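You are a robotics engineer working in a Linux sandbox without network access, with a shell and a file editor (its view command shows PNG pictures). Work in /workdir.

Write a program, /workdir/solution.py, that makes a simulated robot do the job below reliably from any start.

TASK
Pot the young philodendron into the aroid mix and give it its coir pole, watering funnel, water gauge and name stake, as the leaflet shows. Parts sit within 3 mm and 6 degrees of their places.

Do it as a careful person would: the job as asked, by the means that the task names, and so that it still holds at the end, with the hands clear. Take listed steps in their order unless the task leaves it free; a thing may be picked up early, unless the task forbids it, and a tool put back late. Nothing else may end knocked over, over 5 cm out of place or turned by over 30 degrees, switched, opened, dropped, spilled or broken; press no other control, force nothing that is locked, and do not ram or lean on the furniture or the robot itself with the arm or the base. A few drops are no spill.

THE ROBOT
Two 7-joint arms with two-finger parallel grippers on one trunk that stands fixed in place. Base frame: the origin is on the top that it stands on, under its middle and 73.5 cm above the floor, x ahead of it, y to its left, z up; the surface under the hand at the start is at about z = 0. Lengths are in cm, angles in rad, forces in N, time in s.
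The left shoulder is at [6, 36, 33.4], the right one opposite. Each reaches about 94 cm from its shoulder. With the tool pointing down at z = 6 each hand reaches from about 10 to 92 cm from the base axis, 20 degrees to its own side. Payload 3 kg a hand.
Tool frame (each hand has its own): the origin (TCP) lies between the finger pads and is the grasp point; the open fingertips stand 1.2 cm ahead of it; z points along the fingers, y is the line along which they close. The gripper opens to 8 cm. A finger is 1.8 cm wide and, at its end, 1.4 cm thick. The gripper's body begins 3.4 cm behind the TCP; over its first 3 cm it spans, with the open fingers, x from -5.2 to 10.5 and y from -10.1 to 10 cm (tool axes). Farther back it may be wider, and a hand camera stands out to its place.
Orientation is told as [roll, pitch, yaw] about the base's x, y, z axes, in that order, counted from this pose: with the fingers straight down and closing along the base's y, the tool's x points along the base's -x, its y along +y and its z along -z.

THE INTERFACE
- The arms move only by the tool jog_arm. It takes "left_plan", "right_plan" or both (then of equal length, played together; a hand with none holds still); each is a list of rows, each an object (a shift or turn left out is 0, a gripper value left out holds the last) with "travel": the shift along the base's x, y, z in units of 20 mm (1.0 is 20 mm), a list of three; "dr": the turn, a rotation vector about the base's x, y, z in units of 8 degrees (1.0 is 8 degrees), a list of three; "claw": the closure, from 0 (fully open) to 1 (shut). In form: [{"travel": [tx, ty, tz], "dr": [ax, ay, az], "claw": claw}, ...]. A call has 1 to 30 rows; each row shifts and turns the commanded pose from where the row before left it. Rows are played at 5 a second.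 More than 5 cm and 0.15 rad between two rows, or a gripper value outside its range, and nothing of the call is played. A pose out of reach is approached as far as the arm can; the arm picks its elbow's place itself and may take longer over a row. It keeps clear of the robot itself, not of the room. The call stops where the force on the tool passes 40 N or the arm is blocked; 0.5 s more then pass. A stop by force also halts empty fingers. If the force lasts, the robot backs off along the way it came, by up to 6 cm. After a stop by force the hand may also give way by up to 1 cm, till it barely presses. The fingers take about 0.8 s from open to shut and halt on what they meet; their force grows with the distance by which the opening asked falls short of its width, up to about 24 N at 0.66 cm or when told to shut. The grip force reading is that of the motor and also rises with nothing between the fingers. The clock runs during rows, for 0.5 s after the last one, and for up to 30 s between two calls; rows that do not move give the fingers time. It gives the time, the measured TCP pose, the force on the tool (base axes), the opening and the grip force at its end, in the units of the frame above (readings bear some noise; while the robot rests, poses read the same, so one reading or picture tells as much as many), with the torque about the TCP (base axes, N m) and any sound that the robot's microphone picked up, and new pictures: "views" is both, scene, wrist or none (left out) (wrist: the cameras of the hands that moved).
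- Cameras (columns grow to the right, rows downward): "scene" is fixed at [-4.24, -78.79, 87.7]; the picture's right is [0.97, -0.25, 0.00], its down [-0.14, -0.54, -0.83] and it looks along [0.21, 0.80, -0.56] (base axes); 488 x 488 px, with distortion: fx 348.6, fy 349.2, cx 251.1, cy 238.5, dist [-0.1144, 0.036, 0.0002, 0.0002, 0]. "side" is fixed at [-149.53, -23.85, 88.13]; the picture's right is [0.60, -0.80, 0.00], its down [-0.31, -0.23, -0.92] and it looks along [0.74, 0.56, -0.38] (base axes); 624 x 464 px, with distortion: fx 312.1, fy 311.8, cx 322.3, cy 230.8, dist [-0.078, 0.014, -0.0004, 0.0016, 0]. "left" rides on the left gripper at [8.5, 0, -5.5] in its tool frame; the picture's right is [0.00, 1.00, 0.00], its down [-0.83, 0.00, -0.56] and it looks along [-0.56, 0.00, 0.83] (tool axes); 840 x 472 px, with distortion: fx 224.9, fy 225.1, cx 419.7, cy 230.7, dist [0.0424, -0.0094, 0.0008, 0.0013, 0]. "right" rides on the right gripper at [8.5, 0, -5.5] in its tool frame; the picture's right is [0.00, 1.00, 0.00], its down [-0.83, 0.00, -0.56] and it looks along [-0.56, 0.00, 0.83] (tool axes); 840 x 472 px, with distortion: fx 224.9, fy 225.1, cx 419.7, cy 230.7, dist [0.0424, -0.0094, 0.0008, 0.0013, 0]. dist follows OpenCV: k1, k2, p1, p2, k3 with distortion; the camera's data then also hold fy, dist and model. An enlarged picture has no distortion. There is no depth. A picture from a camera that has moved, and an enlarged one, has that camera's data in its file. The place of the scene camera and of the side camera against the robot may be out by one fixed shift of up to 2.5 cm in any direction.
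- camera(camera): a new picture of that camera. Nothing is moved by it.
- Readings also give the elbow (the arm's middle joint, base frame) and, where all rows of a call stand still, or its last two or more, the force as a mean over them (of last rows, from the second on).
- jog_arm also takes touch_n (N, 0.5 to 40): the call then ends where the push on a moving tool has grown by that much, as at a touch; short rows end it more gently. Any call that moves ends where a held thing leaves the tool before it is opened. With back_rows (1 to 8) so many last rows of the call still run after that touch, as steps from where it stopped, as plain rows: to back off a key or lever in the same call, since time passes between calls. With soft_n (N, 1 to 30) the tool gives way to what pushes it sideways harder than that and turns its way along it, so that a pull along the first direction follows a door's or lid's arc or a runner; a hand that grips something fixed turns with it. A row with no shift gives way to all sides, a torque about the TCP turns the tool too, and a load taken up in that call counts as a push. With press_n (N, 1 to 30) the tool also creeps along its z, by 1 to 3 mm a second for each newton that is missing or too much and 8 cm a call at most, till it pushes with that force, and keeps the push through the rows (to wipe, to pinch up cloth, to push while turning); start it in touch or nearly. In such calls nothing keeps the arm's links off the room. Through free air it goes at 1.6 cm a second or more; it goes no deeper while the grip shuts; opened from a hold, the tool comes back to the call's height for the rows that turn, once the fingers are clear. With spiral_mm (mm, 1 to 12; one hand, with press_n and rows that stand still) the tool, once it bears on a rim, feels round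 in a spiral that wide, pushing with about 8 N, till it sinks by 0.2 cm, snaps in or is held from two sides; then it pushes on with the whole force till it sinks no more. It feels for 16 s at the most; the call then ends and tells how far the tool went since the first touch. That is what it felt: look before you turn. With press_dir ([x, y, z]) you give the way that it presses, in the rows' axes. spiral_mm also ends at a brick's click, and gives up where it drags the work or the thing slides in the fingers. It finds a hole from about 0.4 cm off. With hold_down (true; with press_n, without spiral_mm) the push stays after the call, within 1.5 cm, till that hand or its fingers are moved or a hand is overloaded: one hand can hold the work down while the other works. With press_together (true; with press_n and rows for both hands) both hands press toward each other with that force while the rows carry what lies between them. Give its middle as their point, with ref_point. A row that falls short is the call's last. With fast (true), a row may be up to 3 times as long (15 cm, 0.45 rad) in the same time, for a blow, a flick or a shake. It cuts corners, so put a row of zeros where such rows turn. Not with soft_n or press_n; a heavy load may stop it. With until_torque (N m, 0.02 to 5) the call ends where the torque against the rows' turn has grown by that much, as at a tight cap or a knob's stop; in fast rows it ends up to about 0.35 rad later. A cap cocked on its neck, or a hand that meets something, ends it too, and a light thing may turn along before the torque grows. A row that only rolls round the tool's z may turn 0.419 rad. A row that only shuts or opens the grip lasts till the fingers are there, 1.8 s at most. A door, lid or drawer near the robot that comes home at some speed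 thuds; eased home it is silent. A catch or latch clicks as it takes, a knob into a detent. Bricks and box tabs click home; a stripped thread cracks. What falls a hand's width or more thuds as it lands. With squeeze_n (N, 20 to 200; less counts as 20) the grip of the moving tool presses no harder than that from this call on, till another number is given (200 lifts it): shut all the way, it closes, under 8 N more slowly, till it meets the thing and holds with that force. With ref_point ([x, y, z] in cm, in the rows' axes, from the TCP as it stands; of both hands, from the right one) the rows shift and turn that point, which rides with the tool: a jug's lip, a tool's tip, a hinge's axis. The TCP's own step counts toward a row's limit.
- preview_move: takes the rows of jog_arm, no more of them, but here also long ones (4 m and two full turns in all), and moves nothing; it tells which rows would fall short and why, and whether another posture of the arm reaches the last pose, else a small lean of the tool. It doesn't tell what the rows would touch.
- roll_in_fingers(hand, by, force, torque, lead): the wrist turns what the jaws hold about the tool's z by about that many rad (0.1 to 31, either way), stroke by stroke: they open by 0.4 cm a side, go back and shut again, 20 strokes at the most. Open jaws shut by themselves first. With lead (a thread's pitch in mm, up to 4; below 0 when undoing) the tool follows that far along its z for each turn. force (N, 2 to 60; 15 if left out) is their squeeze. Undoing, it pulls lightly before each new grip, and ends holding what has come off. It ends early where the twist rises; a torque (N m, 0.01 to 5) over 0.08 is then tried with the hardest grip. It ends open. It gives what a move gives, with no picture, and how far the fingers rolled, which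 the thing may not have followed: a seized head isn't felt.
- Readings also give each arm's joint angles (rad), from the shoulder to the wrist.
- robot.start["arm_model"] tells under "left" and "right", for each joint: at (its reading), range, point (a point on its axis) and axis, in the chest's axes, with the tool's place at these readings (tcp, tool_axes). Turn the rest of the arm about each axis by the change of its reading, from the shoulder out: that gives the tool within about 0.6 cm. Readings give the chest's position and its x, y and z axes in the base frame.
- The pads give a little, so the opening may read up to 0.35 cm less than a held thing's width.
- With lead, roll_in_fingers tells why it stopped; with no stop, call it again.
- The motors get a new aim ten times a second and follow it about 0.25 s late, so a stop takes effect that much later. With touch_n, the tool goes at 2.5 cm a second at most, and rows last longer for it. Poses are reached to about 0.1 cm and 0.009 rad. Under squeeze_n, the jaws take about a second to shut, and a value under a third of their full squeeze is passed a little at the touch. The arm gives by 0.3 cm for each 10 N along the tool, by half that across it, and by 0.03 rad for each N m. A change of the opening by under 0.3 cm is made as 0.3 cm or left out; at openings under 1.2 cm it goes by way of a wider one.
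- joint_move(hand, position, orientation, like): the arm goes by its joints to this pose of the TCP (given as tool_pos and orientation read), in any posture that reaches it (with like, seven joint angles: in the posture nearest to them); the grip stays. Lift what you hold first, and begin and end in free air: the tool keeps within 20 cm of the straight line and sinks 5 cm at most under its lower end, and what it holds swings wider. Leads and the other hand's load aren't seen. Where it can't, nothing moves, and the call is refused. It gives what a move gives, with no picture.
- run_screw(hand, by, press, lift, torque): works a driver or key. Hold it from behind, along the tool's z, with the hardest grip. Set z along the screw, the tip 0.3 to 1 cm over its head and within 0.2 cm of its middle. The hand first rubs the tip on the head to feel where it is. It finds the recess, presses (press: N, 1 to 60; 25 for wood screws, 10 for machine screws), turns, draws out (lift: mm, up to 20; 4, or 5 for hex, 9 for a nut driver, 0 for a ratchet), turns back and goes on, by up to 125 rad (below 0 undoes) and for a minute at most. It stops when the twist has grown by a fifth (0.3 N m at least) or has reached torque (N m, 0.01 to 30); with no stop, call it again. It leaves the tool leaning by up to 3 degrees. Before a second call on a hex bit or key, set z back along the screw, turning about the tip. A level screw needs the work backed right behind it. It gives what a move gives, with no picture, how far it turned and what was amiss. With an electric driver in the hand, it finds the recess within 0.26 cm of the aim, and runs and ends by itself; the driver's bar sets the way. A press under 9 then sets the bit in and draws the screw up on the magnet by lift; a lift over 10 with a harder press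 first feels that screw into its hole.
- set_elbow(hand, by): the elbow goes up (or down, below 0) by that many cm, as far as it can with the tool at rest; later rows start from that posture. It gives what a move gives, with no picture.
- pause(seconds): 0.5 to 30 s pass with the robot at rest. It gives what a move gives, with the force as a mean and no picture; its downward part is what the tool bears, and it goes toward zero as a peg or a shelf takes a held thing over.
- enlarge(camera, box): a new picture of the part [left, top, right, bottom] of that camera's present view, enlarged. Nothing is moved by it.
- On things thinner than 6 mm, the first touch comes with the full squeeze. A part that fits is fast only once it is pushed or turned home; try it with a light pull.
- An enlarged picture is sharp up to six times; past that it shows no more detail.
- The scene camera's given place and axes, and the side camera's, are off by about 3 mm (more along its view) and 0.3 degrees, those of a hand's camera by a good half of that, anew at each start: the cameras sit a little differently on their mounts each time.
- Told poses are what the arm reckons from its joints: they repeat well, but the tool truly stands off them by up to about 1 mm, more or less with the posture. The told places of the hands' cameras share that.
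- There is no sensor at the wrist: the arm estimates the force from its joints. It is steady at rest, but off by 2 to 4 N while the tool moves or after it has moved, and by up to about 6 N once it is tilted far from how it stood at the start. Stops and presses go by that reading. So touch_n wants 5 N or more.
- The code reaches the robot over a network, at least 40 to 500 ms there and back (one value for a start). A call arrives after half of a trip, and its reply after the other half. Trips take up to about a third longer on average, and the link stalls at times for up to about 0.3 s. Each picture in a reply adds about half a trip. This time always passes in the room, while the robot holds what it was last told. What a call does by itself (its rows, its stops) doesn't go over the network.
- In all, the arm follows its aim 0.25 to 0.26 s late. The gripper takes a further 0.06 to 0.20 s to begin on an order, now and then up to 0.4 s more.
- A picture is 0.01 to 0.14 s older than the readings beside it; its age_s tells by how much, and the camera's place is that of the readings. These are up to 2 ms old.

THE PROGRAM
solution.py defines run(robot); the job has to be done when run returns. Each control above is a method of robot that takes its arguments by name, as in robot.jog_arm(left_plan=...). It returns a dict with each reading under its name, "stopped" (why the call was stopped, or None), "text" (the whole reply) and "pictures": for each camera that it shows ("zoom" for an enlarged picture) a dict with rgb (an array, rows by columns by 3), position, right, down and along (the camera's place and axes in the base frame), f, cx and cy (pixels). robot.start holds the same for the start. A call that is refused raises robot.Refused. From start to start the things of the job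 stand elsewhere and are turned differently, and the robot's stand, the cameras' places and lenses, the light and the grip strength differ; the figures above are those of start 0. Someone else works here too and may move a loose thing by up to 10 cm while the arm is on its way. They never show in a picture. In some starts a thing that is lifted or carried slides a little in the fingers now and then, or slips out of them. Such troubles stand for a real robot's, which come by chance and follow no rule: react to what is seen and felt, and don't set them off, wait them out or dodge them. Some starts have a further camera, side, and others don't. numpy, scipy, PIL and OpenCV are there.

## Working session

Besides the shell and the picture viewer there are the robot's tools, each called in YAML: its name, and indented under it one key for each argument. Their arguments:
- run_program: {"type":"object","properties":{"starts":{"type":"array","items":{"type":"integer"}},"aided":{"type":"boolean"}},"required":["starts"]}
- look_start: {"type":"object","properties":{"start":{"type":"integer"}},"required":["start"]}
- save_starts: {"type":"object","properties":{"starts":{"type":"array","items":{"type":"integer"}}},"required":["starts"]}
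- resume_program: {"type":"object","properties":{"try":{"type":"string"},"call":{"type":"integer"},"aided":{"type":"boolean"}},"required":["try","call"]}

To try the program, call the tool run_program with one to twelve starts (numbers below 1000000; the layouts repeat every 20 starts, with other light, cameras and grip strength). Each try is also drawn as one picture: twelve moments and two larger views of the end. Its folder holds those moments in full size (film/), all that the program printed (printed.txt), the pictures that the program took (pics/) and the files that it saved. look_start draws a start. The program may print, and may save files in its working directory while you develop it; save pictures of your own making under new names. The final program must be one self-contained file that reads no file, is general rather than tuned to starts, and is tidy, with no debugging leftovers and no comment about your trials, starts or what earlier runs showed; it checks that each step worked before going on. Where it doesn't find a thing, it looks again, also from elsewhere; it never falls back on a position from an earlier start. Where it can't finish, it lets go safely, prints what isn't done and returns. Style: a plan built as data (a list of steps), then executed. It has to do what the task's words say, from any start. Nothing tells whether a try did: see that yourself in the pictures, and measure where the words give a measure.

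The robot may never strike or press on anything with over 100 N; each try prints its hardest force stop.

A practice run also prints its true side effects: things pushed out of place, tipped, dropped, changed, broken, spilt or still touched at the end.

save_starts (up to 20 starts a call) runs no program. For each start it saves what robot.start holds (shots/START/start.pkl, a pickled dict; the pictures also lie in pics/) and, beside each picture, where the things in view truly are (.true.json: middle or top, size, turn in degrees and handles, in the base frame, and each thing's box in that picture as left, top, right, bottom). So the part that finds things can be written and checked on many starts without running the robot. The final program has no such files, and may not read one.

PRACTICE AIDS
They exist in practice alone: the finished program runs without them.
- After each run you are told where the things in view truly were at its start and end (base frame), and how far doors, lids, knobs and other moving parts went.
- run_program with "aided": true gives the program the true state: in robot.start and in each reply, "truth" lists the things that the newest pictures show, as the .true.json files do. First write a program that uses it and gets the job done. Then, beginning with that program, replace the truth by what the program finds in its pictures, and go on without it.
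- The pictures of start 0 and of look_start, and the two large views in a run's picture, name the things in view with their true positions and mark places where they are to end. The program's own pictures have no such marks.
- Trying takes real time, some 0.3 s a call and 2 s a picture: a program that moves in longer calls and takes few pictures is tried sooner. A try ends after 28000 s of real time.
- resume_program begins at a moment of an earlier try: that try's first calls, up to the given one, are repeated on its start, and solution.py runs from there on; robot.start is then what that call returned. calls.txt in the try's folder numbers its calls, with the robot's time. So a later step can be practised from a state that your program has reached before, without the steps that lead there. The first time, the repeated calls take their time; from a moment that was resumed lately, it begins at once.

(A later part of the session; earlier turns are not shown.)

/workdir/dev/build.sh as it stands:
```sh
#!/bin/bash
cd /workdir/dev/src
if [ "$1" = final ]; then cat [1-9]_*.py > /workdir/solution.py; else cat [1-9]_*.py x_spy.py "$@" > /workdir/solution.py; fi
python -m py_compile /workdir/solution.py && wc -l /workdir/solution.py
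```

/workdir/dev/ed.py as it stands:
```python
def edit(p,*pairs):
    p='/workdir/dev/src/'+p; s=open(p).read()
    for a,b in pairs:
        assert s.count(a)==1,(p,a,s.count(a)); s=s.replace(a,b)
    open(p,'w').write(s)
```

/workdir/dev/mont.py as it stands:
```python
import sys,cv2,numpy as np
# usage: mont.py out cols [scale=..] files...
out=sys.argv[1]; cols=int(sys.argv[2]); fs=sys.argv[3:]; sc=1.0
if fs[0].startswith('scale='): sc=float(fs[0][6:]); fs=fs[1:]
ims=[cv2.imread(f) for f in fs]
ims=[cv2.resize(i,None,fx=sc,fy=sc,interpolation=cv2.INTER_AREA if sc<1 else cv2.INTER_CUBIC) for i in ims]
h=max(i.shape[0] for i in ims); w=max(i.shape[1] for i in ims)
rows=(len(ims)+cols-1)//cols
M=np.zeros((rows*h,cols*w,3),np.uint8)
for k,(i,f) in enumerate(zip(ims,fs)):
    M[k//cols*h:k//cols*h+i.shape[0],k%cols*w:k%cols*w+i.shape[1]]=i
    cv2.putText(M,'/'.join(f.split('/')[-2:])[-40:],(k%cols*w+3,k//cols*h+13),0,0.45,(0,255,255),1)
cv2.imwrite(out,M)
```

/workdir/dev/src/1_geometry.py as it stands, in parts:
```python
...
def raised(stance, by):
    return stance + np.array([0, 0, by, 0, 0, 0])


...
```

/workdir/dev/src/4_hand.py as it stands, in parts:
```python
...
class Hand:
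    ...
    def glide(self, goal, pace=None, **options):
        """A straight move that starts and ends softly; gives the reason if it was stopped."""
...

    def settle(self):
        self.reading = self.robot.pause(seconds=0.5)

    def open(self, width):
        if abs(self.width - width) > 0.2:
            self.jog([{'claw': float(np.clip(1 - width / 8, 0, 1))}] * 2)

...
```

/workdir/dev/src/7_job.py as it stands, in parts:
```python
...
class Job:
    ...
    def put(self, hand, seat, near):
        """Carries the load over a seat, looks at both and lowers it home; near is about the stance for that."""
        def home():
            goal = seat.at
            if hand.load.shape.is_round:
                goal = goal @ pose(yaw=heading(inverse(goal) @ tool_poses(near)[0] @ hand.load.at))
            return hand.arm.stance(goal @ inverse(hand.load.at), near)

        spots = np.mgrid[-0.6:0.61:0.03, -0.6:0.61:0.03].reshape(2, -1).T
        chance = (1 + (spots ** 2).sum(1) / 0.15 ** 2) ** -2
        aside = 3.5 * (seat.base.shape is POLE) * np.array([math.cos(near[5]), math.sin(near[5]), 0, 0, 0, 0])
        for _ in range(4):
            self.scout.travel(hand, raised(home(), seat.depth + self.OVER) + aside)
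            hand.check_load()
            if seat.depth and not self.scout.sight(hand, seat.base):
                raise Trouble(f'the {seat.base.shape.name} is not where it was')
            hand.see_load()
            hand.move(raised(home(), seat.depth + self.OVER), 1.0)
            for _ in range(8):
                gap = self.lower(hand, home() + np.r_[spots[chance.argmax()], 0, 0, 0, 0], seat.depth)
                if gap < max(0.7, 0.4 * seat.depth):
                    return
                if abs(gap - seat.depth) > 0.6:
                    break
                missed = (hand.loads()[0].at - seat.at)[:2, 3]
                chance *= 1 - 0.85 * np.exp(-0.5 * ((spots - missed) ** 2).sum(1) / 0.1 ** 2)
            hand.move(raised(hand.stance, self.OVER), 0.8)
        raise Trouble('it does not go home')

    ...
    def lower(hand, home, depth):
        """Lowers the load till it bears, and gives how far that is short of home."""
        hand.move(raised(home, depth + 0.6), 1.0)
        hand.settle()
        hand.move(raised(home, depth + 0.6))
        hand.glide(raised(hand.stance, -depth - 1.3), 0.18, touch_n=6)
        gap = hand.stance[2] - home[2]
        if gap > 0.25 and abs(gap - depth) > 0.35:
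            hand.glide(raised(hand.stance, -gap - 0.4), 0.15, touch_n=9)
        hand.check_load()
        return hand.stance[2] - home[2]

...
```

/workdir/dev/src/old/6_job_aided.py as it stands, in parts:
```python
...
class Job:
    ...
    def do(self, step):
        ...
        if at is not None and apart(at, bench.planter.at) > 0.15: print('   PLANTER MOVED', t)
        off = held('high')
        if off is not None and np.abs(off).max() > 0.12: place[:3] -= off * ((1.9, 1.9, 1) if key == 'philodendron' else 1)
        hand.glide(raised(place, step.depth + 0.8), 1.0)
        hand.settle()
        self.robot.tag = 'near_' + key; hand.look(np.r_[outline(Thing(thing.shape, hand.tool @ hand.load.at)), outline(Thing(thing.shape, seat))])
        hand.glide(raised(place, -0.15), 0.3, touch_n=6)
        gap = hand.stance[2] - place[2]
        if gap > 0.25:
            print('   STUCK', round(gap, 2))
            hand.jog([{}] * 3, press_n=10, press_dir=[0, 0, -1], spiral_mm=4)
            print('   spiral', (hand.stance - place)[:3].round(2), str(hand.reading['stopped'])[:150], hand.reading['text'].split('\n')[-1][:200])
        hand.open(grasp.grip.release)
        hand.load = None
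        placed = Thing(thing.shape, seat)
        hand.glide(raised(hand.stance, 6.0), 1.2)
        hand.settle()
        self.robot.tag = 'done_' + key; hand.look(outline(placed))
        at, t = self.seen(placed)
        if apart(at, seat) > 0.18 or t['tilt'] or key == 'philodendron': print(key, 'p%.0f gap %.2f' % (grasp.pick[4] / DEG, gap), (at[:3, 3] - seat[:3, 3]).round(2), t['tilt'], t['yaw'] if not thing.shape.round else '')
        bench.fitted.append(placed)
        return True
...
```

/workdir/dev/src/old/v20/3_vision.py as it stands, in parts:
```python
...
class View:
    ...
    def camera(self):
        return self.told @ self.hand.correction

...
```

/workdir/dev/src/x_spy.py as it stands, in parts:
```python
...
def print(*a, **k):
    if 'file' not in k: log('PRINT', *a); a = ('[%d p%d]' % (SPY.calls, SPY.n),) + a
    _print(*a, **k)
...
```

```bash
cd /workdir; cat dev/src/x_spy.py dev/src/x_cfg.py dev/src/x_drop.py dev/src/x_exp.py; cat dev/d2.py dev/fake.py dev/t_plan.py dev/L dev/ed.py; ls runs; ls shots | head -30
```

```text
# ================================================================ DEV ONLY
import pickle, time, traceback
NAMES = {'planter': ('planter', (0, 0, 5.5)), 'philodendron': ('philodendron', (-0.33, -1.83, 7.6)),
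         'water gauge': ('gauge', (0, 0, 3.9)), 'name stake': ('stake', (0, 0, 3.55)),
         'pole section': ('pole', (0, 0, 4.5)), 'funnel': ('funnel', (0, 0, 2.4)), 'board': ('board', (0, 0, 0.9))}
LOG = open('log.txt', 'w')
def log(*a):
    print('[%d p%d]' % (SPY.calls, SPY.n), *a, file=LOG, flush=True)
np.set_printoptions(precision=2, suppress=True, linewidth=200)


class Spy:
    def __init__(self, robot):
        self.robot = robot; self.start = robot.start; self.Refused = robot.Refused
        self.truth = list(robot.start.get('truth', [])); self.tag = ''; self.n = 0; self.last = robot.start; self.calls = 0
        self.hands = {}
    def __getattr__(self, name):
        def call(**kw):
            out = getattr(self.robot, name)(**kw)
            self.calls += 1
            side = 'left' if 'left_plan' in kw or kw.get('hand') == 'left' else 'right'
            if name in ('jog_arm', 'joint_move'):
                log(name[:3], side[0], len(kw.get(side + '_plan', [])), np.array(out[side + '_tool_pos']), (np.array(out[side + '_orientation']) / DEG).round(1), 'w', out[side + '_gripper_width'], 'F', out[side + '_force'], (out.get('stopped') or '')[:75])
            for line in out['text'].split('\n'):
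                if line.startswith('heard'): log('   >>', line[:150])
            if 'left_tool_pos' in out: self.last = out
            if out.get('pictures'):
                self.truth = out.get('truth', [])
                for c, pic in out['pictures'].items():
                    self.n += 1
                    f = 'd%03d_%s' % (self.n, self.tag)
                    cv2.imwrite(f + '.png', pic['rgb'][..., ::-1])
                    meta = {k: v for k, v in pic.items() if k != 'rgb'}
                    h = self.hands.get(kw.get('camera'))
                    pickle.dump(dict(meta=meta, truth=self.truth, side=kw.get('camera'), box=kw.get('box'),
                                     hand=h and dict(mount=h.lens, correction=np.eye(4), board_colour=h.board_colour, load=h.load and (h.load.shape.name, h.load.at)),
                                     bench=self.bench.board and [(t.shape.name, t.at, t.seat and t.seat.depth, t in self.bench.fitted.values()) for t in self.bench.things() + [self.bench.board] if t],
                                     reading={k: v for k, v in self.last.items() if k not in ('pictures', 'truth', 'arm_model')}), open(f + '.pkl', 'wb'))
            return out
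        return call
    def error(self, shape, at):
        if shape.name not in NAMES or not self.truth: return ''
        key, c = NAMES[shape.name]
        centre = moved(at, np.array([c]))[0]
        found = [t for t in self.truth if key in t['name']]
        if not found: return 'no truth'
        t = min(found, key=lambda t: np.linalg.norm(centre - t['centre']))
        return 'err %s tilt %.1f/%s' % (centre - t['centre'], tilt(at) / DEG, t['tilt']) + ('' if shape.is_round else ' yaw %.1f/%s' % (heading(at) / DEG, t['yaw']))


def wrap(owner, name, before=None, after=None):
    old = getattr(owner, name) if not isinstance(owner, dict) else owner[name]
    def new(*a, **k):
        if before: before(*a, **k)
        t0 = time.process_time()
        out = old(*a, **k)
        if after: after(out, time.process_time() - t0, *a, **k)
        return out
    if isinstance(owner, dict): owner[name] = new
    else: setattr(owner, name, new)


def tag(text): SPY.tag = text
def short(shape): return NAMES.get(shape.name, (shape.name.split()[-1],))[0]
wrap(Scout, '__init__', after=lambda o, t, s, r: (SPY.hands.update({h.side: h for h in s.hands}), setattr(SPY, 'bench', s.bench)))
wrap(Scout, 'look_down', before=lambda s, h, *a: tag('survey_' + h.side))
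wrap(Hand, 'calibrate', before=lambda h: tag('pads_' + h.side), after=lambda o, t, h: (tag('survey_' + h.side), log('calibrated', h.calibrated, h.lens[:3, 3])))
wrap(Scout, 'find_planter', after=lambda o, t, s: log('planter', SPY.error(PLANTER, s.bench.planter.at), 'board', SPY.error(BOARD, s.bench.board.at)))
wrap(Scout, 'take_stock', after=lambda o, t, s, *a: log('stock %.1fs' % t, *['\n      %s %s %s' % (short(x.shape), x.middle, SPY.error(x.shape, x.at)) for x in s.bench.loose]))
wrap(Scout, 'sight', before=lambda s, h, th, *a, **k: tag(('base_' if h.load else 'sight_') + short(th.shape)))
wrap(Scout, 'recognise', after=lambda o, t, s, v, th, *a, **k: log('SIGHT', short(th.shape), o, th.at[:3, 3], SPY.error(th.shape, th.at), 'misfit %.2f' % th.misfit() if th.seat else ''))
wrap(Scout, 'review', before=lambda s, p: log('REVIEW', len(p)))
wrap(globals(), 'confirm', after=lambda o, t, v, sh, *a, **k: log('    confirm', sh.name, '%.2f' % o[0], o[1][:3, 3], 'tilt %.0f' % (tilt(o[1]) / DEG)))
wrap(globals(), 'locate_held', after=lambda o, t, v, sh, at, *a, **k: log('    held fit %.2f' % o[0], 'foot', (o[1] - at)[:3, 3], 'swing %.1f' % (tilt(inverse(at) @ o[1]) / DEG), 'before', SPY.error(sh, v.hand.tool @ at)))
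wrap(Hand, 'see_load', before=lambda h, *a, **k: tag('held_' + short(h.load.shape)), after=lambda o, t, h, *a, **k: h.load and log('HELD slid %.2f' % o, SPY.error(h.load.shape, h.tool @ h.load.at)))
wrap(Job, 'lower', after=lambda o, t, h, home, d: log('LOWER', short(h.load.shape), 'gap %.2f' % o, (h.stance - home)[:2]))
Job.lower = staticmethod(Job.lower)
wrap(Bench, 'grasp', after=lambda o, t, b, h, th, seat, *a, **k: log('GRASP %.1fs' % t, h.side, short(th.shape), o and ((th.shape.grips + th.shape.rescues).index(o.grip), o.pick[:3], (o.pick[3:] / DEG).round(), o.place[:3], (o.place[3:] / DEG).round())))
_print = print
def print(*a, **k):
    if 'file' not in k: log('PRINT', *a); a = ('[%d p%d]' % (SPY.calls, SPY.n),) + a
    _print(*a, **k)
_run = run
def run(robot):
    global SPY
    SPY = Spy(robot)
    try: _run(SPY)
    finally: print('t', SPY.last['time'], 'cpu %.0f' % time.process_time())

DROP_PARTS = ['philodendron', 'water gauge', 'name stake', 'second pole section', 'funnel']
SKIP = []
SEED = 'a'


# ---- practice drops (dev only)
import random
DROP = DROP_PARTS.copy()
_glide, _carry, _do = Hand.glide, Job.carry, Job.do
def carry(self, move, name):
    global CURRENT
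    CURRENT = name
    return _carry(self, move, name)
def glide(self, goal, pace=None, **options):
    start = self.stance
    if self.load and CURRENT in DROP and np.linalg.norm((goal - start)[:2]) > 6:
        DROP.remove(CURRENT)
        rnd = random.Random(repr(SPY.start['left_tool_pos']) + CURRENT + SEED)
        way = goal - start
        n = np.linalg.norm(way[:2]); centre = SPY.bench.planter.at[:2, 3]
        far = [t for t in np.linspace(0.05, 1, 20) if np.linalg.norm((start + t * way)[:2] - centre) > 13] or [0.05]
        t = rnd.choice(far)
        _glide(self, start + way * max(0.0, t - 4 / n), pace)
        step = (way[:3] / n * 1.0).tolist()
        self.jog([{'travel': step}, {'travel': step, 'claw': max(0, 1 - (self.width + 1.2) / 8)}, {'travel': step}, {'travel': step}, {'travel': step}])
        self.jog([{'claw': 1.0}] * 2)
        print('DEV dropped', CURRENT, self.stance[:3])
        return 'the held thing left the tool'
    return _glide(self, goal, pace, **options)
def do(self, step):
    if step.part in SKIP: return
    try: _do(self, step)
    except Hopeless as e: print('HOPELESS', step.part, e); self.let_go(); SKIP.append(step.part)
Hand.glide, Job.carry, Job.do = glide, carry, do
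_review = Scout.review
def execute(self, plan):
    self.scout.find_planter()
    for step in plan: self.do(step)
Job.execute = execute
def run(robot):
    global SPY
    SPY = Spy(robot); s = Scout(SPY); h = s.hands[0]
    h.move(np.array([40, 25, 35, 0, 45 * DEG, 90 * DEG]))
    def rep(t): _print(t, ((h.stance - h.aim) * (100, 100, 100, 1000, 1000, 1000)).round().astype(int))
    def go(d, n):
        h.jog([{'travel': [v / 2 / n for v in d]}] * n); h.aim = h.aim + np.r_[d, 0, 0, 0]
    rep('start')
    for _ in range(3): go((0, 0, 0), 1); rep('zero')
    for _ in range(5): go((0.01, 0, 0), 1); rep('x.01')
    for _ in range(5): go((0, 0, -0.1), 1); rep('z.1 ')
    for _ in range(4):
        go((0, 0, 0.6), 4); rep('up  ')
        go((0, 0, -0.6), 4); rep('down')
import pickle, glob, sys, os, time, numpy as np
for f in sorted(glob.glob('/workdir/dev/src/[1-9]_*.py')): exec(compile(open(f).read(),f,'exec'))
np.set_printoptions(precision=2,suppress=True,linewidth=200)
NAMES = {'planter': ('planter', (0, 0, 5.5)), 'philodendron': ('philodendron', (-0.33, -1.83, 7.6)),
         'water gauge': ('gauge', (0, 0, 3.9)), 'name stake': ('stake', (0, 0, 3.55)),
         'pole section': ('pole', (0, 0, 4.5)), 'funnel': ('funnel', (0, 0, 2.4))}
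SH={s.name:s for s in (PLANTER,PLANT,GAUGE,STAKE,POLE,FUNNEL,HOLDER,REST,BOARD)}
class H:
    lens=property(lambda h: h.mount@h.correction)
def load(f):
    f=f[:-4]; d=pickle.load(open(f+'.pkl','rb')); pic=dict(d['meta']); pic['rgb']=cv2.imread(f+'.png')[...,::-1]
    side=d['side']; r=d['reading']; h=H(); h.__dict__.update(d['hand']); h.side=side
    h.width=r[side+'_gripper_width']; h.tool=tool_poses(np.r_[r[side+'_tool_pos'],r[side+'_orientation']])[0]
    v=View(pic,h); v.truth=d['truth']; v.name='/'.join(f.split('/')[-2:]); v.d=d
    return v
def bench_of(v):
    b=Bench(); L=v.d['bench']
    b.fitted['planter']=Thing(PLANTER,L[0][1]); b.board=Thing(BOARD,L[-1][1])
    for n,at,depth,fit in L[1:-1]:
        t=Thing(SH[n],at,Seat(b.planter,np.eye(4),depth) if depth else None); b.fitted.update({len(b.fitted):t}) if fit else b.loose.append(t)
    return b
def err(v,shape,at):
    key,c=NAMES[shape.name]; centre=moved(at,np.array([c]))[0]
    found=[t for t in v.truth if key in t['name']]
    if not found: return np.full(3,np.nan),None
    t=min(found,key=lambda t:np.linalg.norm(centre-t['centre'])); return centre-t['centre'],t
def files(pat, runs='*'): return sorted(glob.glob(f'/workdir/runs/{runs}/d[0-9]*_{pat}.pkl'))
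def overlay(v, things, gain=None):
    im=v.rgb[...,::-1]*(gain or 110/max(20,v.rgb.mean())); im=np.clip(im,0,255).astype(np.uint8).copy()
    im[v.hidden>0]=im[v.hidden>0]*0.6+(60,0,0)
    for shape,at in things:
        pts,px,n=v.contour(shape,inverse(v.camera)@at)
        for p in px: cv2.circle(im,tuple(np.round(p*16).astype(int)),14,(0,255,255),-1,cv2.LINE_AA,4)
    cv2.putText(im,v.name,(3,14),0,0.5,(255,255,0),1)
    return im
def sheet(ims, cols=2, scale=1.0, out='/workdir/view/a.png'):
    ims=[cv2.resize(i,None,fx=scale,fy=scale,interpolation=cv2.INTER_AREA) for i in ims]
    h=max(i.shape[0] for i in ims); w=max(i.shape[1] for i in ims); M=np.zeros(((len(ims)+cols-1)//cols*h,cols*w,3),np.uint8)
    for k,i in enumerate(ims): M[k//cols*h:k//cols*h+i.shape[0],k%cols*w:k%cols*w+i.shape[1]]=i
    cv2.imwrite(out,M)
import pickle, json, time, sys, glob, os, numpy as np
for f in sorted(glob.glob('/workdir/dev/src/[1-9]_*.py')): exec(compile(open(f).read(),f,'exec'))
np.set_printoptions(precision=1, suppress=True, linewidth=160)
NAMES = {'planter': ('planter', (0, 0, 5.5)), 'philodendron': ('philodendron', (-0.33, -1.83, 7.6)),
         'water gauge': ('gauge', (0, 0, 3.9)), 'name stake': ('stake', (0, 0, 3.55)),
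         'pole section': ('pole', (0, 0, 4.5)), 'funnel': ('funnel', (0, 0, 2.4))}
LAY=pickle.load(open('/workdir/dev/layouts.pkl','rb'))
class Fake:
    class Refused(Exception): pass
def truth(s,shape):
    key,c=NAMES[shape.name]; out=[]
    for t in LAY[s]:
        if key in t['name']:
            at=pose(*t['centre'],yaw=t['yaw']*DEG*(not shape.is_round))@pose(*(-np.array(c))); out.append(at)
    return out
def make(s):
    f=Fake(); f.start=pickle.load(open(f'/workdir/shots/{s}/start.pkl','rb'))
    job=Job(f); b=job.bench
    if not truth(s,PLANTER): return None
    b.fitted["planter"]=Thing(PLANTER,truth(s,PLANTER)[0]); x,y=b.planter.at[:2,3]
    b.board=Thing(BOARD,pose(x+1.2,y,.9,yaw=-90*DEG))
    b.loose=[Thing(S,a) for S in (PLANT,GAUGE,POLE,FUNNEL) for a in truth(s,S)]
    h=Thing(HOLDER,pose(x+8,y+30,.9,yaw=-90*DEG)); seat=Seat(h,IN_HOLDER,HOLDER_DEPTH)
    b.loose+=[h,Thing(REST,pose(x-5,y+30,.9)),Thing(STAKE,seat.at,seat)]
    return job
exec(open('/workdir/dev/fake.py').read())
for s in map(int, sys.argv[1:]):
    job=make(s)
    if not job: continue
    b=job.bench; out=f'{s:2d} '; t0=time.time()
    for step in PLAN:
        seat=Seat(b.fitted[step.base],step.offset,step.depth)
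        c=[t for t in b.loose if t.shape is step.shape]
        if c:
            try:
                th,h,g,to=job.choose(c,seat)
                ga=[b.clearance(*h.balls(x[None],w)[:2],th)[0] for x,w in ((g.pick,g.grip.opening),(g.place,g.grip.release))]
                out+=' %s%s%d p%d %d>%d c%.1f,%.1f|'%('' if to is seat else 'STOP',h.side[0],th.shape.grips.index(g.grip),round(g.pick[4]/DEG),round(g.pick[5]/DEG),round(g.place[5]/DEG),*np.minimum(ga,9))
            except Trouble: out+=' NONE |'; th=c[0]
            b.remove(th)
        else: out+=' - |'
        b.fitted[step.part]=Thing(step.shape,seat.at,seat)
    print(out,'%.0fs'%(time.time()-t0),flush=True)
#!/bin/bash
# L run from to [width]
awk -F'[][ ]' -v a=$2 -v b=$3 '$2>=a && $2<=b' /workdir/runs/$1/log.txt | grep -v "confirm" | cut -c1-${4:-170}
def edit(p,*pairs):
    p='/workdir/dev/src/'+p; s=open(p).read()
    for a,b in pairs:
        assert s.count(a)==1,(p,a,s.count(a)); s=s.replace(a,b)
    open(p,'w').write(s)
019_start0
019_start1
019_start3
019_start4
019_start5
019_start6
020_start0
020_start10
020_start3
020_start7
020_start8
020_start9
021_start0
021_start10
021_start3
021_start7
021_start8
021_start9
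022_start10
022_start11
022_start12
022_start3
022_start7
022_start9
023_start10
023_start11
023_start13
023_start14
023_start15
023_start16
023_start17
023_start18
023_start19
024_start0
024_start1
024_start11
024_start2
024_start4
024_start5
024_start6
024_start8
025_start1
026_start1
0
1
10
11
12
13
14
15
16
17
18
19
2
3
4
5
6
7
8
9
```

View /workdir/start0/pics/000_scene.png

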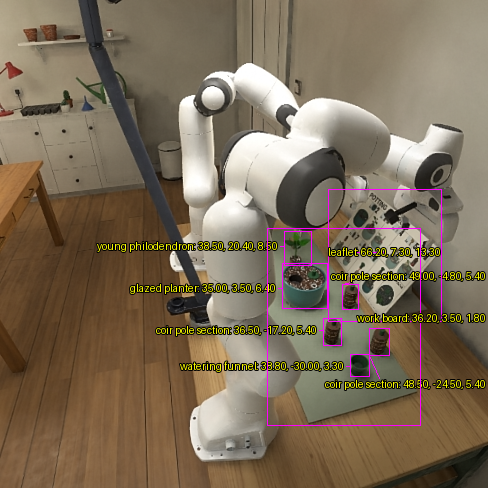

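```bash
cd /workdir; cp solution.py dev/src/old/stake_exp.py; dev/build.sh final; mkdir -p dev/src/old/v24; cp dev/src/[1-9]_*.py dev/src/old/v24/; cat dev/src/old/stake_exp.py | tail -60; grep -E "LOWER|PRINT|HELD" runs/024_start1/log.txt | head -60
```

```text
1518 /workdir/solution.py
import numpy as np, math
np.set_printoptions(precision=2,suppress=True)
def run(robot):
    R=[robot.start]
    pos=lambda: np.array(R[0]['left_tool_pos'])
    def jog(steps,**k):
        R[0]=robot.jog_arm(left_plan=[{'travel':(np.array(s)/2).tolist()} for s in steps],**k); return R[0]
    def goto(p,n=3): jog([(p-pos())/n]*n)
    def planter():
        t=robot.camera(camera='left').get('truth',[])
        return [(x['centre'],x['yaw'],x['tilt']) for x in t if 'planter' in x['name'] or 'stake' in x['name']]
    c=np.array([36.08,-6.36,16.3]); home=12.74
    def circle(r,n=8,turns=2):
        P=[(0,0,0)]+[(r*math.cos(t),r*math.sin(t),0) for t in np.arange(n*turns+1)*2*math.pi/n]+[(0,0,0)]
        return np.diff(P,axis=0)
    print(planter())
    c=np.array([36.02,-6.33,16.3])
    for r,turns,down in ((.12,2,.45),(.2,3,.5)):
        for off in ((0.15,0),(-0.15,0),(0,0.2),(0,-.2),(0.25,0),(-0.25,0),(.18,.18),(-.18,-.18),(.4,0)):
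            goto(c+(*off,0)); R[0]=robot.pause(seconds=.5); goto(c+(*off,0),1)
            jog([(0,0,-.18)]*10,touch_n=6); g0=pos()[2]-home; p0=pos()[:2]-c[:2]
            if g0>2:
                s=circle(r,8,turns); s[:,2]=-down/len(s); jog(s,touch_n=12)
                g1=pos()[2]-home; st=(R[0]['stopped'] or '')[11:17]
                jog([(0,0,-.18)]*5,touch_n=6)
                print(r,off,p0,'gap %.2f -> %.2f -> %.2f'%(g0,g1,pos()[2]-home),pos()[:2]-c[:2],st)
            else: print(r,off,p0,'in')
            goto(np.r_[pos()[:2],16.3],5)
        goto(c); print(planter())
[31 p7] HELD slid -0.03 err [-0.02  0.03 -0.04] tilt 1.3/1 yaw 126.0/128.0
[39 p9] HELD slid 0.01 err [ 0.02  0.03 -0.13] tilt 0.2/1 yaw -90.6/-91.0
[44 p9] LOWER philodendron gap -0.02 [ 0.09 -0.04]
[71 p15] HELD slid 0.00 err [-0.04  0.05 -0.01] tilt 0.0/0
[78 p17] HELD slid 0.00 err [ 0.02  0.06 -0.04] tilt 0.1/0
[83 p17] LOWER gauge gap -0.02 [ 0.05 -0.05]
[109 p23] HELD slid 0.00 err [-0.07 -0.11 -0.08] tilt 0.1/0 yaw -90.0/-90.0
[116 p25] HELD slid 0.00 err [ 0.   -0.06 -0.09] tilt 0.1/0 yaw -89.9/-90.0
[120 p25] LOWER stake gap 2.72 [-0.01  0.  ]
[124 p25] LOWER stake gap 2.78 [-0.01  0.01]
[128 p25] LOWER stake gap 2.75 [-0.06 -0.04]
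[132 p25] LOWER stake gap 2.76 [ 0.01 -0.03]
[136 p25] LOWER stake gap 2.81 [-0.08 -0.03]
[140 p25] LOWER stake gap 2.93 [0.04 0.03]
[144 p25] LOWER stake gap 2.86 [ 0.03 -0.03]
[148 p25] LOWER stake gap 2.86 [ 0.03 -0.01]
[156 p27] HELD slid 0.00 err [-0.04 -0.09 -0.14] tilt 0.3/1 yaw -90.0/-90.0
[161 p27] LOWER stake gap 2.77 [0.02 0.03]
[165 p27] LOWER stake gap 2.87 [ 0.04 -0.03]
[169 p27] LOWER stake gap 2.78 [ 0.01 -0.15]
[173 p27] LOWER stake gap 2.82 [-0.01 -0.01]
[177 p27] LOWER stake gap 2.85 [0.01 0.02]
[181 p27] LOWER stake gap 2.86 [-0.05 -0.03]
[185 p27] LOWER stake gap 2.84 [-0.01  0.03]
[189 p27] LOWER stake gap 2.87 [0.01 0.1 ]
[197 p29] HELD slid 0.00 err [-0.04 -0.12 -0.11] tilt 0.4/1 yaw -90.0/-90.0
[202 p29] LOWER stake gap 2.85 [ 0.04 -0.02]
[206 p29] LOWER stake gap 2.85 [0.03 0.03]
[210 p29] LOWER stake gap 2.86 [-0.03  0.  ]
[214 p29] LOWER stake gap 2.86 [-0.02 -0.04]
[218 p29] LOWER stake gap 2.83 [0.05 0.  ]
[222 p29] LOWER stake gap 2.82 [ 0.03 -0.02]
[226 p29] LOWER stake gap 2.85 [ 0.06 -0.02]
[230 p29] LOWER stake gap 2.84 [-0.06  0.03]
[238 p31] HELD slid 0.00 err [-0.   -0.13 -0.19] tilt 0.4/1 yaw -90.1/-90.0
[243 p31] LOWER stake gap 2.83 [-0.06  0.01]
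[247 p31] LOWER stake gap 2.84 [0.08 0.06]
[251 p31] LOWER stake gap 2.85 [0.03 0.01]
[255 p31] LOWER stake gap 2.85 [ 0.03 -0.02]
[259 p31] LOWER stake gap 2.67 [ 0.04 -0.03]
[263 p31] LOWER stake gap 2.82 [0.08 0.02]
[267 p31] LOWER stake gap 2.83 [ 0.04 -0.05]
[271 p31] LOWER stake gap 2.85 [0.01 0.03]
[272 p31] PRINT name stake: it does not go home
[280 p33] HELD slid 0.00 err [ 0.   -0.15 -0.2 ] tilt 0.2/1 yaw -89.9/-90.0
[285 p33] LOWER stake gap -0.06 [-0.01 -0.06]
[369 p47] HELD slid 0.00 err [-0.1  -0.17 -0.13] tilt 0.4/0 yaw -90.0/-90.0
[376 p49] HELD slid 0.00 err [-0.04 -0.12 -0.15] tilt 0.0/1 yaw -89.4/-89.0
[381 p49] LOWER stake gap -0.08 [ 0.04 -0.05]
[408 p55] HELD slid 0.00 err [-0.1   0.06 -0.03] tilt 0.0/0
[415 p57] HELD slid 0.00 err [-0.07  0.02 -0.07] tilt 0.3/0
[420 p57] LOWER pole gap -0.05 [-0.02 -0.01]
[456 p64] HELD slid 0.00 err [-0.08 -0.01 -0.1 ] tilt 0.0/0
[463 p66] HELD slid 0.00 err [-0.09 -0.03 -0.04] tilt 0.1/0
[468 p66] LOWER pole gap -0.06 [ 0.02 -0.03]
[485 p69] PRINT third pole section: no hand can take it there
[510 p74] HELD slid 0.00 err [ 0.01 -0.03 -0.09] tilt 0.0/0
[516 p76] HELD slid 0.00 err [-0.01 -0.01 -0.1 ] tilt 0.0/0
[521 p76] LOWER pole gap -0.11 [0.   0.02]
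[547 p82] HELD slid 0.00 err [-0.06  0.05 -0.11] tilt 0.0/0
```

```bash
cd /workdir; for r in runs/02[0-4]_start*; do echo -n "$r: "; grep -E "LOWER stake" $r/log.txt | awk '{printf "%s ", $6}'; echo; done; echo; for k in gauge philodendron pole funnel; do echo $k; for r in runs/02[2-4]_start*; do grep -E "LOWER $k" $r/log.txt | awk '{printf "%s ", $6}'; echo -n "| "; done; echo; done
```

```text
runs/020_start0: 3.08 3.09 3.10 3.08 3.04 3.06 3.05 3.07 3.07 3.05 3.03 3.09 3.07 3.04 3.03 3.04 3.06 3.05 3.05 3.03 3.05 3.04 3.06 3.04 3.02 3.02 3.02 3.03 3.02 3.03 3.01 3.02 2.31 2.31 2.31 2.28 2.31 2.29 2.30 2.29 2.32 2.30 2.27 2.30 2.32 2.28 2.31 2.28 2.29 2.29 2.28 2.29 2.29 2.28 2.28 2.27 2.31 2.31 2.30 2.29 2.31 2.31 2.31 2.33 
runs/020_start10: 
runs/020_start3: 
runs/020_start7: 0.02 2.11 0.02 2.21 2.14 2.24 2.24 2.22 2.08 2.24 2.22 0.08 2.57 2.48 2.65 2.67 2.59 2.65 2.52 2.56 0.47 2.12 2.19 2.26 2.15 2.25 2.22 2.24 0.05 0.01 
runs/020_start8: -0.08 
runs/020_start9: 
runs/021_start0: 3.00 2.99 3.00 3.02 2.99 3.00 3.01 2.99 2.97 2.99 2.96 2.96 2.95 3.02 3.00 3.00 3.04 3.03 3.03 3.01 3.00 3.06 3.02 3.06 3.03 2.96 3.05 3.02 3.03 3.03 3.04 3.00 -0.01 3.08 3.09 3.09 3.08 3.11 3.07 3.11 3.07 3.17 3.15 3.17 3.15 3.14 3.12 3.16 3.16 3.39 3.39 3.38 3.37 3.39 3.33 3.39 3.35 3.50 2.20 2.20 2.21 2.21 2.19 2.19 2.21 2.20 2.16 -0.02 3.31 3.32 3.30 3.32 3.18 3.29 3.31 3.21 3.20 3.15 3.19 3.12 3.14 3.17 3.13 3.15 3.25 3.22 3.20 3.23 3.25 3.20 3.24 3.25 3.00 2.97 3.00 2.99 3.00 3.01 3.00 2.99 2.03 2.01 2.02 2.03 2.00 2.01 2.03 2.03 2.37 2.33 2.30 2.35 2.33 2.36 2.30 2.32 2.40 2.38 2.37 2.34 2.35 2.36 2.38 2.36 2.13 2.12 2.11 2.16 2.09 2.15 -0.05 3.15 3.15 3.12 3.19 3.13 3.14 3.15 3.18 3.12 3.12 3.17 3.13 3.18 3.14 3.16 3.15 3.22 3.23 3.18 3.22 3.09 3.19 3.19 3.18 3.25 3.28 3.28 3.27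 3.25 0.25 
runs/021_start10: 
runs/021_start3: 
runs/021_start7: 3.10 3.09 3.08 3.10 3.07 3.11 3.10 3.09 3.18 3.19 3.19 3.19 3.19 3.20 3.20 3.18 3.18 3.13 3.20 3.19 3.16 3.14 3.17 3.12 3.09 0.60 
runs/021_start8: -0.00 
runs/021_start9: 2.49 2.52 2.50 2.50 2.49 2.55 2.56 2.56 2.53 2.52 2.53 2.55 2.53 2.55 2.63 2.60 2.60 2.61 2.61 2.58 2.60 1.86 1.86 1.87 1.87 1.85 1.84 1.86 1.87 1.97 1.95 1.95 1.97 1.95 1.97 1.97 1.94 1.88 1.85 1.87 1.90 1.89 1.90 1.90 1.90 2.37 2.31 2.33 2.35 2.32 2.35 2.27 2.34 2.25 2.24 2.24 2.25 2.25 2.25 2.24 2.24 0.76 
runs/022_start10: -0.08 
runs/022_start11: -0.13 
runs/022_start12: -0.02 
runs/022_start3: -0.11 
runs/022_start7: -0.04 
runs/022_start9: 0.09 
runs/023_start10: 2.81 2.79 2.91 -0.06 
runs/023_start11: -0.07 
runs/023_start13: -0.08 
runs/023_start14: 2.85 2.86 2.89 -0.10 
runs/023_start15: 2.78 2.80 2.97 -0.03 
runs/023_start16: 2.81 2.85 2.93 2.87 -0.07 
runs/023_start17: -0.09 
runs/023_start18: -0.08 
runs/023_start19: -0.07 
runs/024_start0: -0.11 
runs/024_start1: 2.72 2.78 2.75 2.76 2.81 2.93 2.86 2.86 2.77 2.87 2.78 2.82 2.85 2.86 2.84 2.87 2.85 2.85 2.86 2.86 2.83 2.82 2.85 2.84 2.83 2.84 2.85 2.85 2.67 2.82 2.83 2.85 -0.06 -0.08 
runs/024_start11: -0.06 
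runs/024_start2: 2.79 -0.12 
runs/024_start4: -0.14 
runs/024_start5: -0.11 
runs/024_start6: 2.81 2.80 2.86 2.92 -0.07 
runs/024_start8: 2.81 -0.07 

gauge
-0.05 | -0.03 | 0.02 | -0.03 | -0.08 | -0.06 | -0.05 | -0.10 | -0.03 | -0.06 | -0.06 | -0.01 | -0.16 | -0.14 | -0.04 | -0.08 | -0.02 | -0.09 | -0.04 | -0.11 | -0.08 | -0.04 | -0.04 | 
philodendron
-0.01 | -0.31 0.10 | -0.03 | -0.03 | 0.01 | 0.02 | -0.03 | -0.03 | -0.02 | -0.00 | 0.04 -0.02 | 0.00 | -0.01 | -0.00 | -0.02 | -0.02 | -0.02 | 0.00 | -0.03 | -0.02 | -0.00 | -0.01 | -0.01 | 
pole
-0.01 0.00 0.00 -0.01 -0.02 0.01 0.00 -0.01 | 1.66 1.71 1.79 1.66 1.81 -0.03 -0.38 -0.37 -0.39 -0.36 | 1.88 1.87 1.81 1.96 1.90 1.84 1.89 2.01 1.80 0.03 -0.02 -0.05 | -0.05 -0.09 -0.07 | 0.01 -0.05 -0.09 | -0.02 -0.08 -0.05 | -0.07 -0.06 -0.09 | -0.04 -0.06 -0.04 | -0.04 -0.07 -0.06 | -0.08 -0.04 -0.07 | -0.00 -0.10 -0.01 | 1.73 -0.03 -0.04 -0.05 | -0.02 -0.08 -0.13 | -0.07 -0.02 -0.05 | -0.01 0.01 -0.04 | -0.06 -0.07 -0.09 | -0.05 -0.06 -0.11 | -0.02 -0.07 -0.06 | 0.12 -0.07 -0.07 | -0.04 -0.12 -0.11 | -0.04 0.00 | -0.07 -0.09 -0.12 | -0.05 -0.07 -0.02 | 
funnel
| | -0.05 | -0.08 | -0.04 | 2.00 1.99 1.98 1.99 2.01 0.02 | -0.09 | | -0.10 | -0.13 | -0.11 | -0.08 | -0.08 | -0.09 | -0.03 | 0.09 0.08 -0.09 | -0.09 | | -0.08 | -0.13 | | -0.09 | 0.05 -0.04 | 
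```

```bash
cd /workdir; cat > dev/src/old/stake_exp2.py <<'EOF'
import numpy as np, math
np.set_printoptions(precision=2,suppress=True)
def run(robot):
    R=[robot.start]
    pos=lambda: np.array(R[0]['left_tool_pos'])
    def jog(steps,**k):
        R[0]=robot.jog_arm(left_plan=[{'travel':(np.array(s)/2).tolist()} for s in steps],**k); return R[0]
    def goto(p,n=3): jog([(p-pos())/n]*n)
    def planter():
        t=robot.camera(camera='left').get('truth',[])
        return [(x['centre'],x['yaw'],x['tilt']) for x in t if 'planter' in x['name'] or 'stake' in x['name']]
    home=12.74
    def circle(r,n,turns,down,grow):
        t=np.arange(1,n*turns+1)
        rr=r*np.minimum(1,(t/len(t))/grow+0.3)
        P=np.c_[rr*np.cos(t*2*math.pi/n),rr*np.sin(t*2*math.pi/n),-down*np.minimum(1,t/len(t)*1.5)]
        P=np.r_[[(0,0,0)],P,[(0,0,-down)]]
        return np.diff(P,axis=0)
    print(planter())
    c=np.array([36.02,-6.33,16.3])
    for r,n,turns,down,grow in ((.14,8,2,.25,.3),(.2,8,3,.27,.8)):
        for off in ((0.12,0),(-0.12,0),(0,0.15),(0,-.15),(0.2,0),(-0.2,0),(0,.22),(0,-.22),(.15,.15),(-.15,-.15),(.3,0),(0,.32)):
            goto(c+(*off,0)); R[0]=robot.pause(seconds=.5); goto(c+(*off,0),1)
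            jog([(0,0,-.18)]*10,touch_n=6); g0=pos()[2]-home; p0=pos()[:2]-c[:2]
            if g0>2:
                s=circle(r,n,turns,down,grow); jog(s,touch_n=12)
                g1=pos()[2]-home; st=(R[0]['stopped'] or '')[11:17]; f=R[0]['left_force']
                jog([(0,0,-.18)]*5,touch_n=6)
                print(r,off,p0,'gap %.2f -> %.2f -> %.2f'%(g0,g1,pos()[2]-home),pos()[:2]-c[:2],st,f)
            else: print(r,off,p0,'in')
            goto(np.r_[pos()[:2],16.3],5)
        goto(c); print(planter())
EOF
cp dev/src/old/stake_exp2.py solution.py
```

```text
(no output)
```

resume_program:
  try: "runs/024_start1"
  call: 118
  aided: true

```text
start 1: the program ran to its end; ended at 459 s after 161 calls; force stops 0; side effects: pole label is still touched; picture: runs/027_start1/film.png
truly, at the start (base frame, cm): young philodendron middle [31.9, 11.8, 8.5], turned 131.0 degrees; coir pole section middle [50.7, -14.9, 5.4], turned 141.0 degrees; coir pole section middle [48.8, -35.4, 5.4], turned 96.0 degrees; coir pole section middle [47.9, -27.5, 5.4], turned -80.0 degrees; watering funnel middle [29.8, -46.4, 3.3], turned -129.0 degrees; water gauge middle [42.0, 25.0, 4.8], turned -133.0 degrees; bamboo name stake middle [43.1, 18.5, 4.9], turned -90.0 degrees; leaflet middle [65.6, -12.7, 13.3], turned -88.0 degrees; glazed planter middle [35.0, -11.5, 6.4], turned -90.0 degrees; work board middle [36.2, -11.5, 1.8], turned -90.0 degrees
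truly, at the end (base frame, cm): young philodendron middle [30.1, -11.2, 14.1], turned -90.0 degrees; coir pole section middle [50.7, -14.9, 5.4], turned 141.0 degrees; coir pole section middle [48.8, -35.4, 5.4], turned 96.0 degrees; coir pole section middle [47.9, -27.5, 5.4], turned -80.0 degrees; watering funnel middle [29.8, -46.4, 3.3], turned -129.0 degrees; water gauge middle [36.5, -16.2, 10.6], turned 152.0 degrees; bamboo name stake middle [36.1, -6.8, 14.6], turned -91.0 degrees; glazed planter middle [34.9, -11.4, 6.4], turned -90.0 degrees; work board middle [36.2, -11.5, 1.8], turned -90.0 degrees; leaflet middle [65.6, -12.7, 13.3], turned -88.0 degrees
[([36.2, -6.7, 13.7], -90.0, 0), ([35.0, -11.5, 6.4], -90.0, 0)]
0.14 (0.12, 0) [ 0.11 -0.01] in
0.14 (-0.12, 0) [-0.06  0.  ] gap 2.75 -> 2.56 -> 1.67 [-0.05  0.03]  [-2.8, -0.4, 5.2]
0.14 (0, 0.15) [0.01 0.12] gap 2.71 -> 2.51 -> 1.62 [-0.01  0.11]  [-5.2, -1.4, 6.3]
0.14 (0, -0.15) [ 0.02 -0.16] gap 2.86 -> 2.62 -> 1.69 [ 0.02 -0.11]  [-6.0, 0.9, 5.2]
0.14 (0.2, 0) [ 0.15 -0.04] gap 2.82 -> 2.62 -> 1.77 [ 0.12 -0.04]  [-7.5, -0.7, 5.6]
0.14 (-0.2, 0) [-0.17  0.03] gap 2.88 -> 2.87 -> 2.87 [-0.17 -0.04]  [-5.5, 0.5, 11.8]
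0.14 (0, 0.22) [-0.01  0.28] gap 2.84 -> 2.83 -> 2.78 [-0.03  0.17]  [-6.7, -1.3, 11.7]
0.14 (0, -0.22) [-0.05 -0.31] gap 2.73 -> 2.50 -> 1.61 [ 0.   -0.24]  [-5.1, 0.0, 5.5]
0.14 (0.15, 0.15) [0.19 0.14] gap 2.72 -> 2.70 -> 2.70 [0.22 0.15]  [-3.9, -0.4, 12.8]
0.14 (-0.15, -0.15) [-0.14 -0.17] gap 2.72 -> 2.45 -> 1.64 [-0.1  -0.17]  [-3.2, -0.3, 7.0]
0.14 (0.3, 0) [0.32 0.01] gap 2.72 -> 2.69 -> 2.70 [ 0.37 -0.05]  [-5.3, -0.4, 10.1]
0.14 (0, 0.32) [0.03 0.29] gap 2.69 -> 2.67 -> 2.62 [0.02 0.31]  [-4.7, -1.8, 11.9]
[([36.1, -6.7, 13.9], -91.0, 1), ([34.9, -11.5, 6.4], -89.0, 0)]
0.2 (0.12, 0) [ 0.12 -0.06] gap 2.53 -> 2.14 -> 1.34 [ 0.14 -0.03]  [-7.6, -1.1, 5.1]
0.2 (-0.12, 0) [-0.13 -0.05] gap 2.60 -> 2.54 -> 2.53 [-0.09 -0.07]  [-4.9, -2.7, 14.2]
0.2 (0, 0.15) [-0.01  0.13] gap 2.53 -> 2.43 -> 2.43 [0.06 0.15]  [-5.5, -1.5, 9.2]
0.2 (0, -0.15) [ 0.05 -0.17] in
0.2 (0.2, 0) [0.16 0.06] gap 2.45 -> 2.37 -> 2.38 [0.23 0.03]  [-6.5, -0.8, 12.1]
0.2 (-0.2, 0) [-0.22  0.04] gap 2.43 -> 2.31 -> 2.32 [-0.19  0.04]  [-4.7, -1.0, 11.2]
0.2 (0, 0.22) [-0.03  0.21] gap 2.32 -> 2.04 -> 1.08 [0.03 0.26]  [-3.0, -0.7, 5.3]
0.2 (0, -0.22) [-0.02 -0.22] gap 2.30 -> 2.24 -> 2.17 [ 0.02 -0.25]  [-3.8, -0.2, 14.2]
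0.2 (0.15, 0.15) [0.16 0.19] in
0.2 (-0.15, -0.15) [-0.2  -0.19] in
0.2 (0.3, 0) [0.22 0.  ] in
0.2 (0, 0.32) [-0.01  0.32] in
[([36.1, -6.8, 14.6], -91.0, 2), ([34.9, -11.4, 6.4], -90.0, 0)]
```

```bash
cd /workdir; python - <<'EOF'
exec(open('dev/ed.py').read())
edit('4_hand.py',("""    def settle(self):""",'''    def stir(self, radius=0.14, sink=0.25):
        """Two small circles while sinking a little, which ease a load past the edge of its hole."""
        turn = np.linspace(0, 2 * math.tau, 17)
        circles = np.c_[radius * np.cos(turn), radius * np.sin(turn), -sink * np.minimum(1, turn / 8)]
        steps = np.diff([(0, 0, 0), *circles, (0, 0, -sink)], axis=0)
        self.jog([{'travel': (step / 2).tolist()} for step in steps], touch_n=12)

    def settle(self):'''))
edit('7_job.py',("""        if gap > 0.25 and abs(gap - depth) > 0.35:
            hand.glide(raised(hand.stance, -gap - 0.4), 0.15, touch_n=9)
""","""        if gap > 0.25:
            on_edge = depth > 0 and abs(gap - depth) < 0.5
            if on_edge:
                hand.stir()
            hand.glide(raised(hand.stance, -gap - 0.6), 0.18, touch_n=6 if on_edge else 9)
"""),("""            for _ in range(8):
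                gap""","""            for _ in range(4):
                gap"""),("/ 0.1 ** 2)","/ 0.14 ** 2)"),("/ 0.15 ** 2) ** -2","/ 0.2 ** 2) ** -2"))
EOF
grep -E "PRINT|>>" runs/024_start11/log.txt | head -20; grep -E "PRINT|>>" runs/024_start5/log.txt | head; ls runs/024_start11 | tail -12; ls runs/024_start5 | tail -12
```

```text
[281 p57]    >> heard: thud
[281 p57] PRINT funnel: the right hand was stopped: stopped in row 15 (right hand): the held thing left the tool; the commanded pose is now the measured one
[290 p58] PRINT funnel: no hand can take it there
[297 p59] PRINT funnel: no hand can take it there
[317 p62] PRINT funnel: no hand can take it there
[324 p63] PRINT funnel: no hand can take it there
[344 p66] PRINT funnel: no hand can take it there
[350 p67] PRINT funnel: no hand can take it there
[357 p68] PRINT funnel: no hand can take it there
[359 p68] PRINT Stopped: the funnel could not be fitted.
[364 p68] PRINT Not fitted: funnel.
[364 p68] PRINT t 809.9 cpu 565
[235 p48]    >> heard: thud
[235 p48] PRINT third pole section: the right hand was stopped: stopped in row 12 (right hand): the held thing left the tool; the commanded pose is now the measured one
[242 p49] PRINT third pole section: no hand can take it there
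[249 p50] PRINT third pole section: no hand can take it there
[256 p51] PRINT third pole section: no hand can take it there
[262 p52] PRINT third pole section: no hand can take it there
[268 p53] PRINT third pole section: no hand can take it there
[275 p54] PRINT third pole section: no hand can take it there
[281 p55] PRINT third pole section: no hand can take it there
[283 p55] PRINT Stopped: the third pole section could not be fitted.
d066_survey_right.pkl
d066_survey_right.png
d067_survey_right.pkl
d067_survey_right.png
d068_survey_right.pkl
d068_survey_right.png
film
film.png
log.txt
pics
printed.txt
solution.py
d053_survey_right.pkl
d053_survey_right.png
d054_survey_right.pkl
d054_survey_right.png
d055_survey_right.pkl
d055_survey_right.png
film
film.png
log.txt
pics
printed.txt
solution.py
```

```bash
cd /workdir; ls runs/024_start11/d00[1-3]* runs/024_start11/d05[89]*png runs/024_start5/d049*png;  python dev/mont.py view/a.png 2 runs/024_start11/d002_survey_left.png runs/024_start11/d058_survey_right.png runs/024_start11/d059_survey_right.png runs/024_start5/d049_survey_right.png runs/024_start5/d050_survey_right.png runs/024_start5/d002_survey_left.png
```

```text
runs/024_start11/d001_pads_left.pkl
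runs/024_start11/d001_pads_left.png
runs/024_start11/d002_survey_left.pkl
runs/024_start11/d002_survey_left.png
runs/024_start11/d003_survey_left.pkl
runs/024_start11/d003_survey_left.png
runs/024_start11/d058_survey_right.png
runs/024_start11/d059_survey_right.png
runs/024_start5/d049_survey_right.png
```

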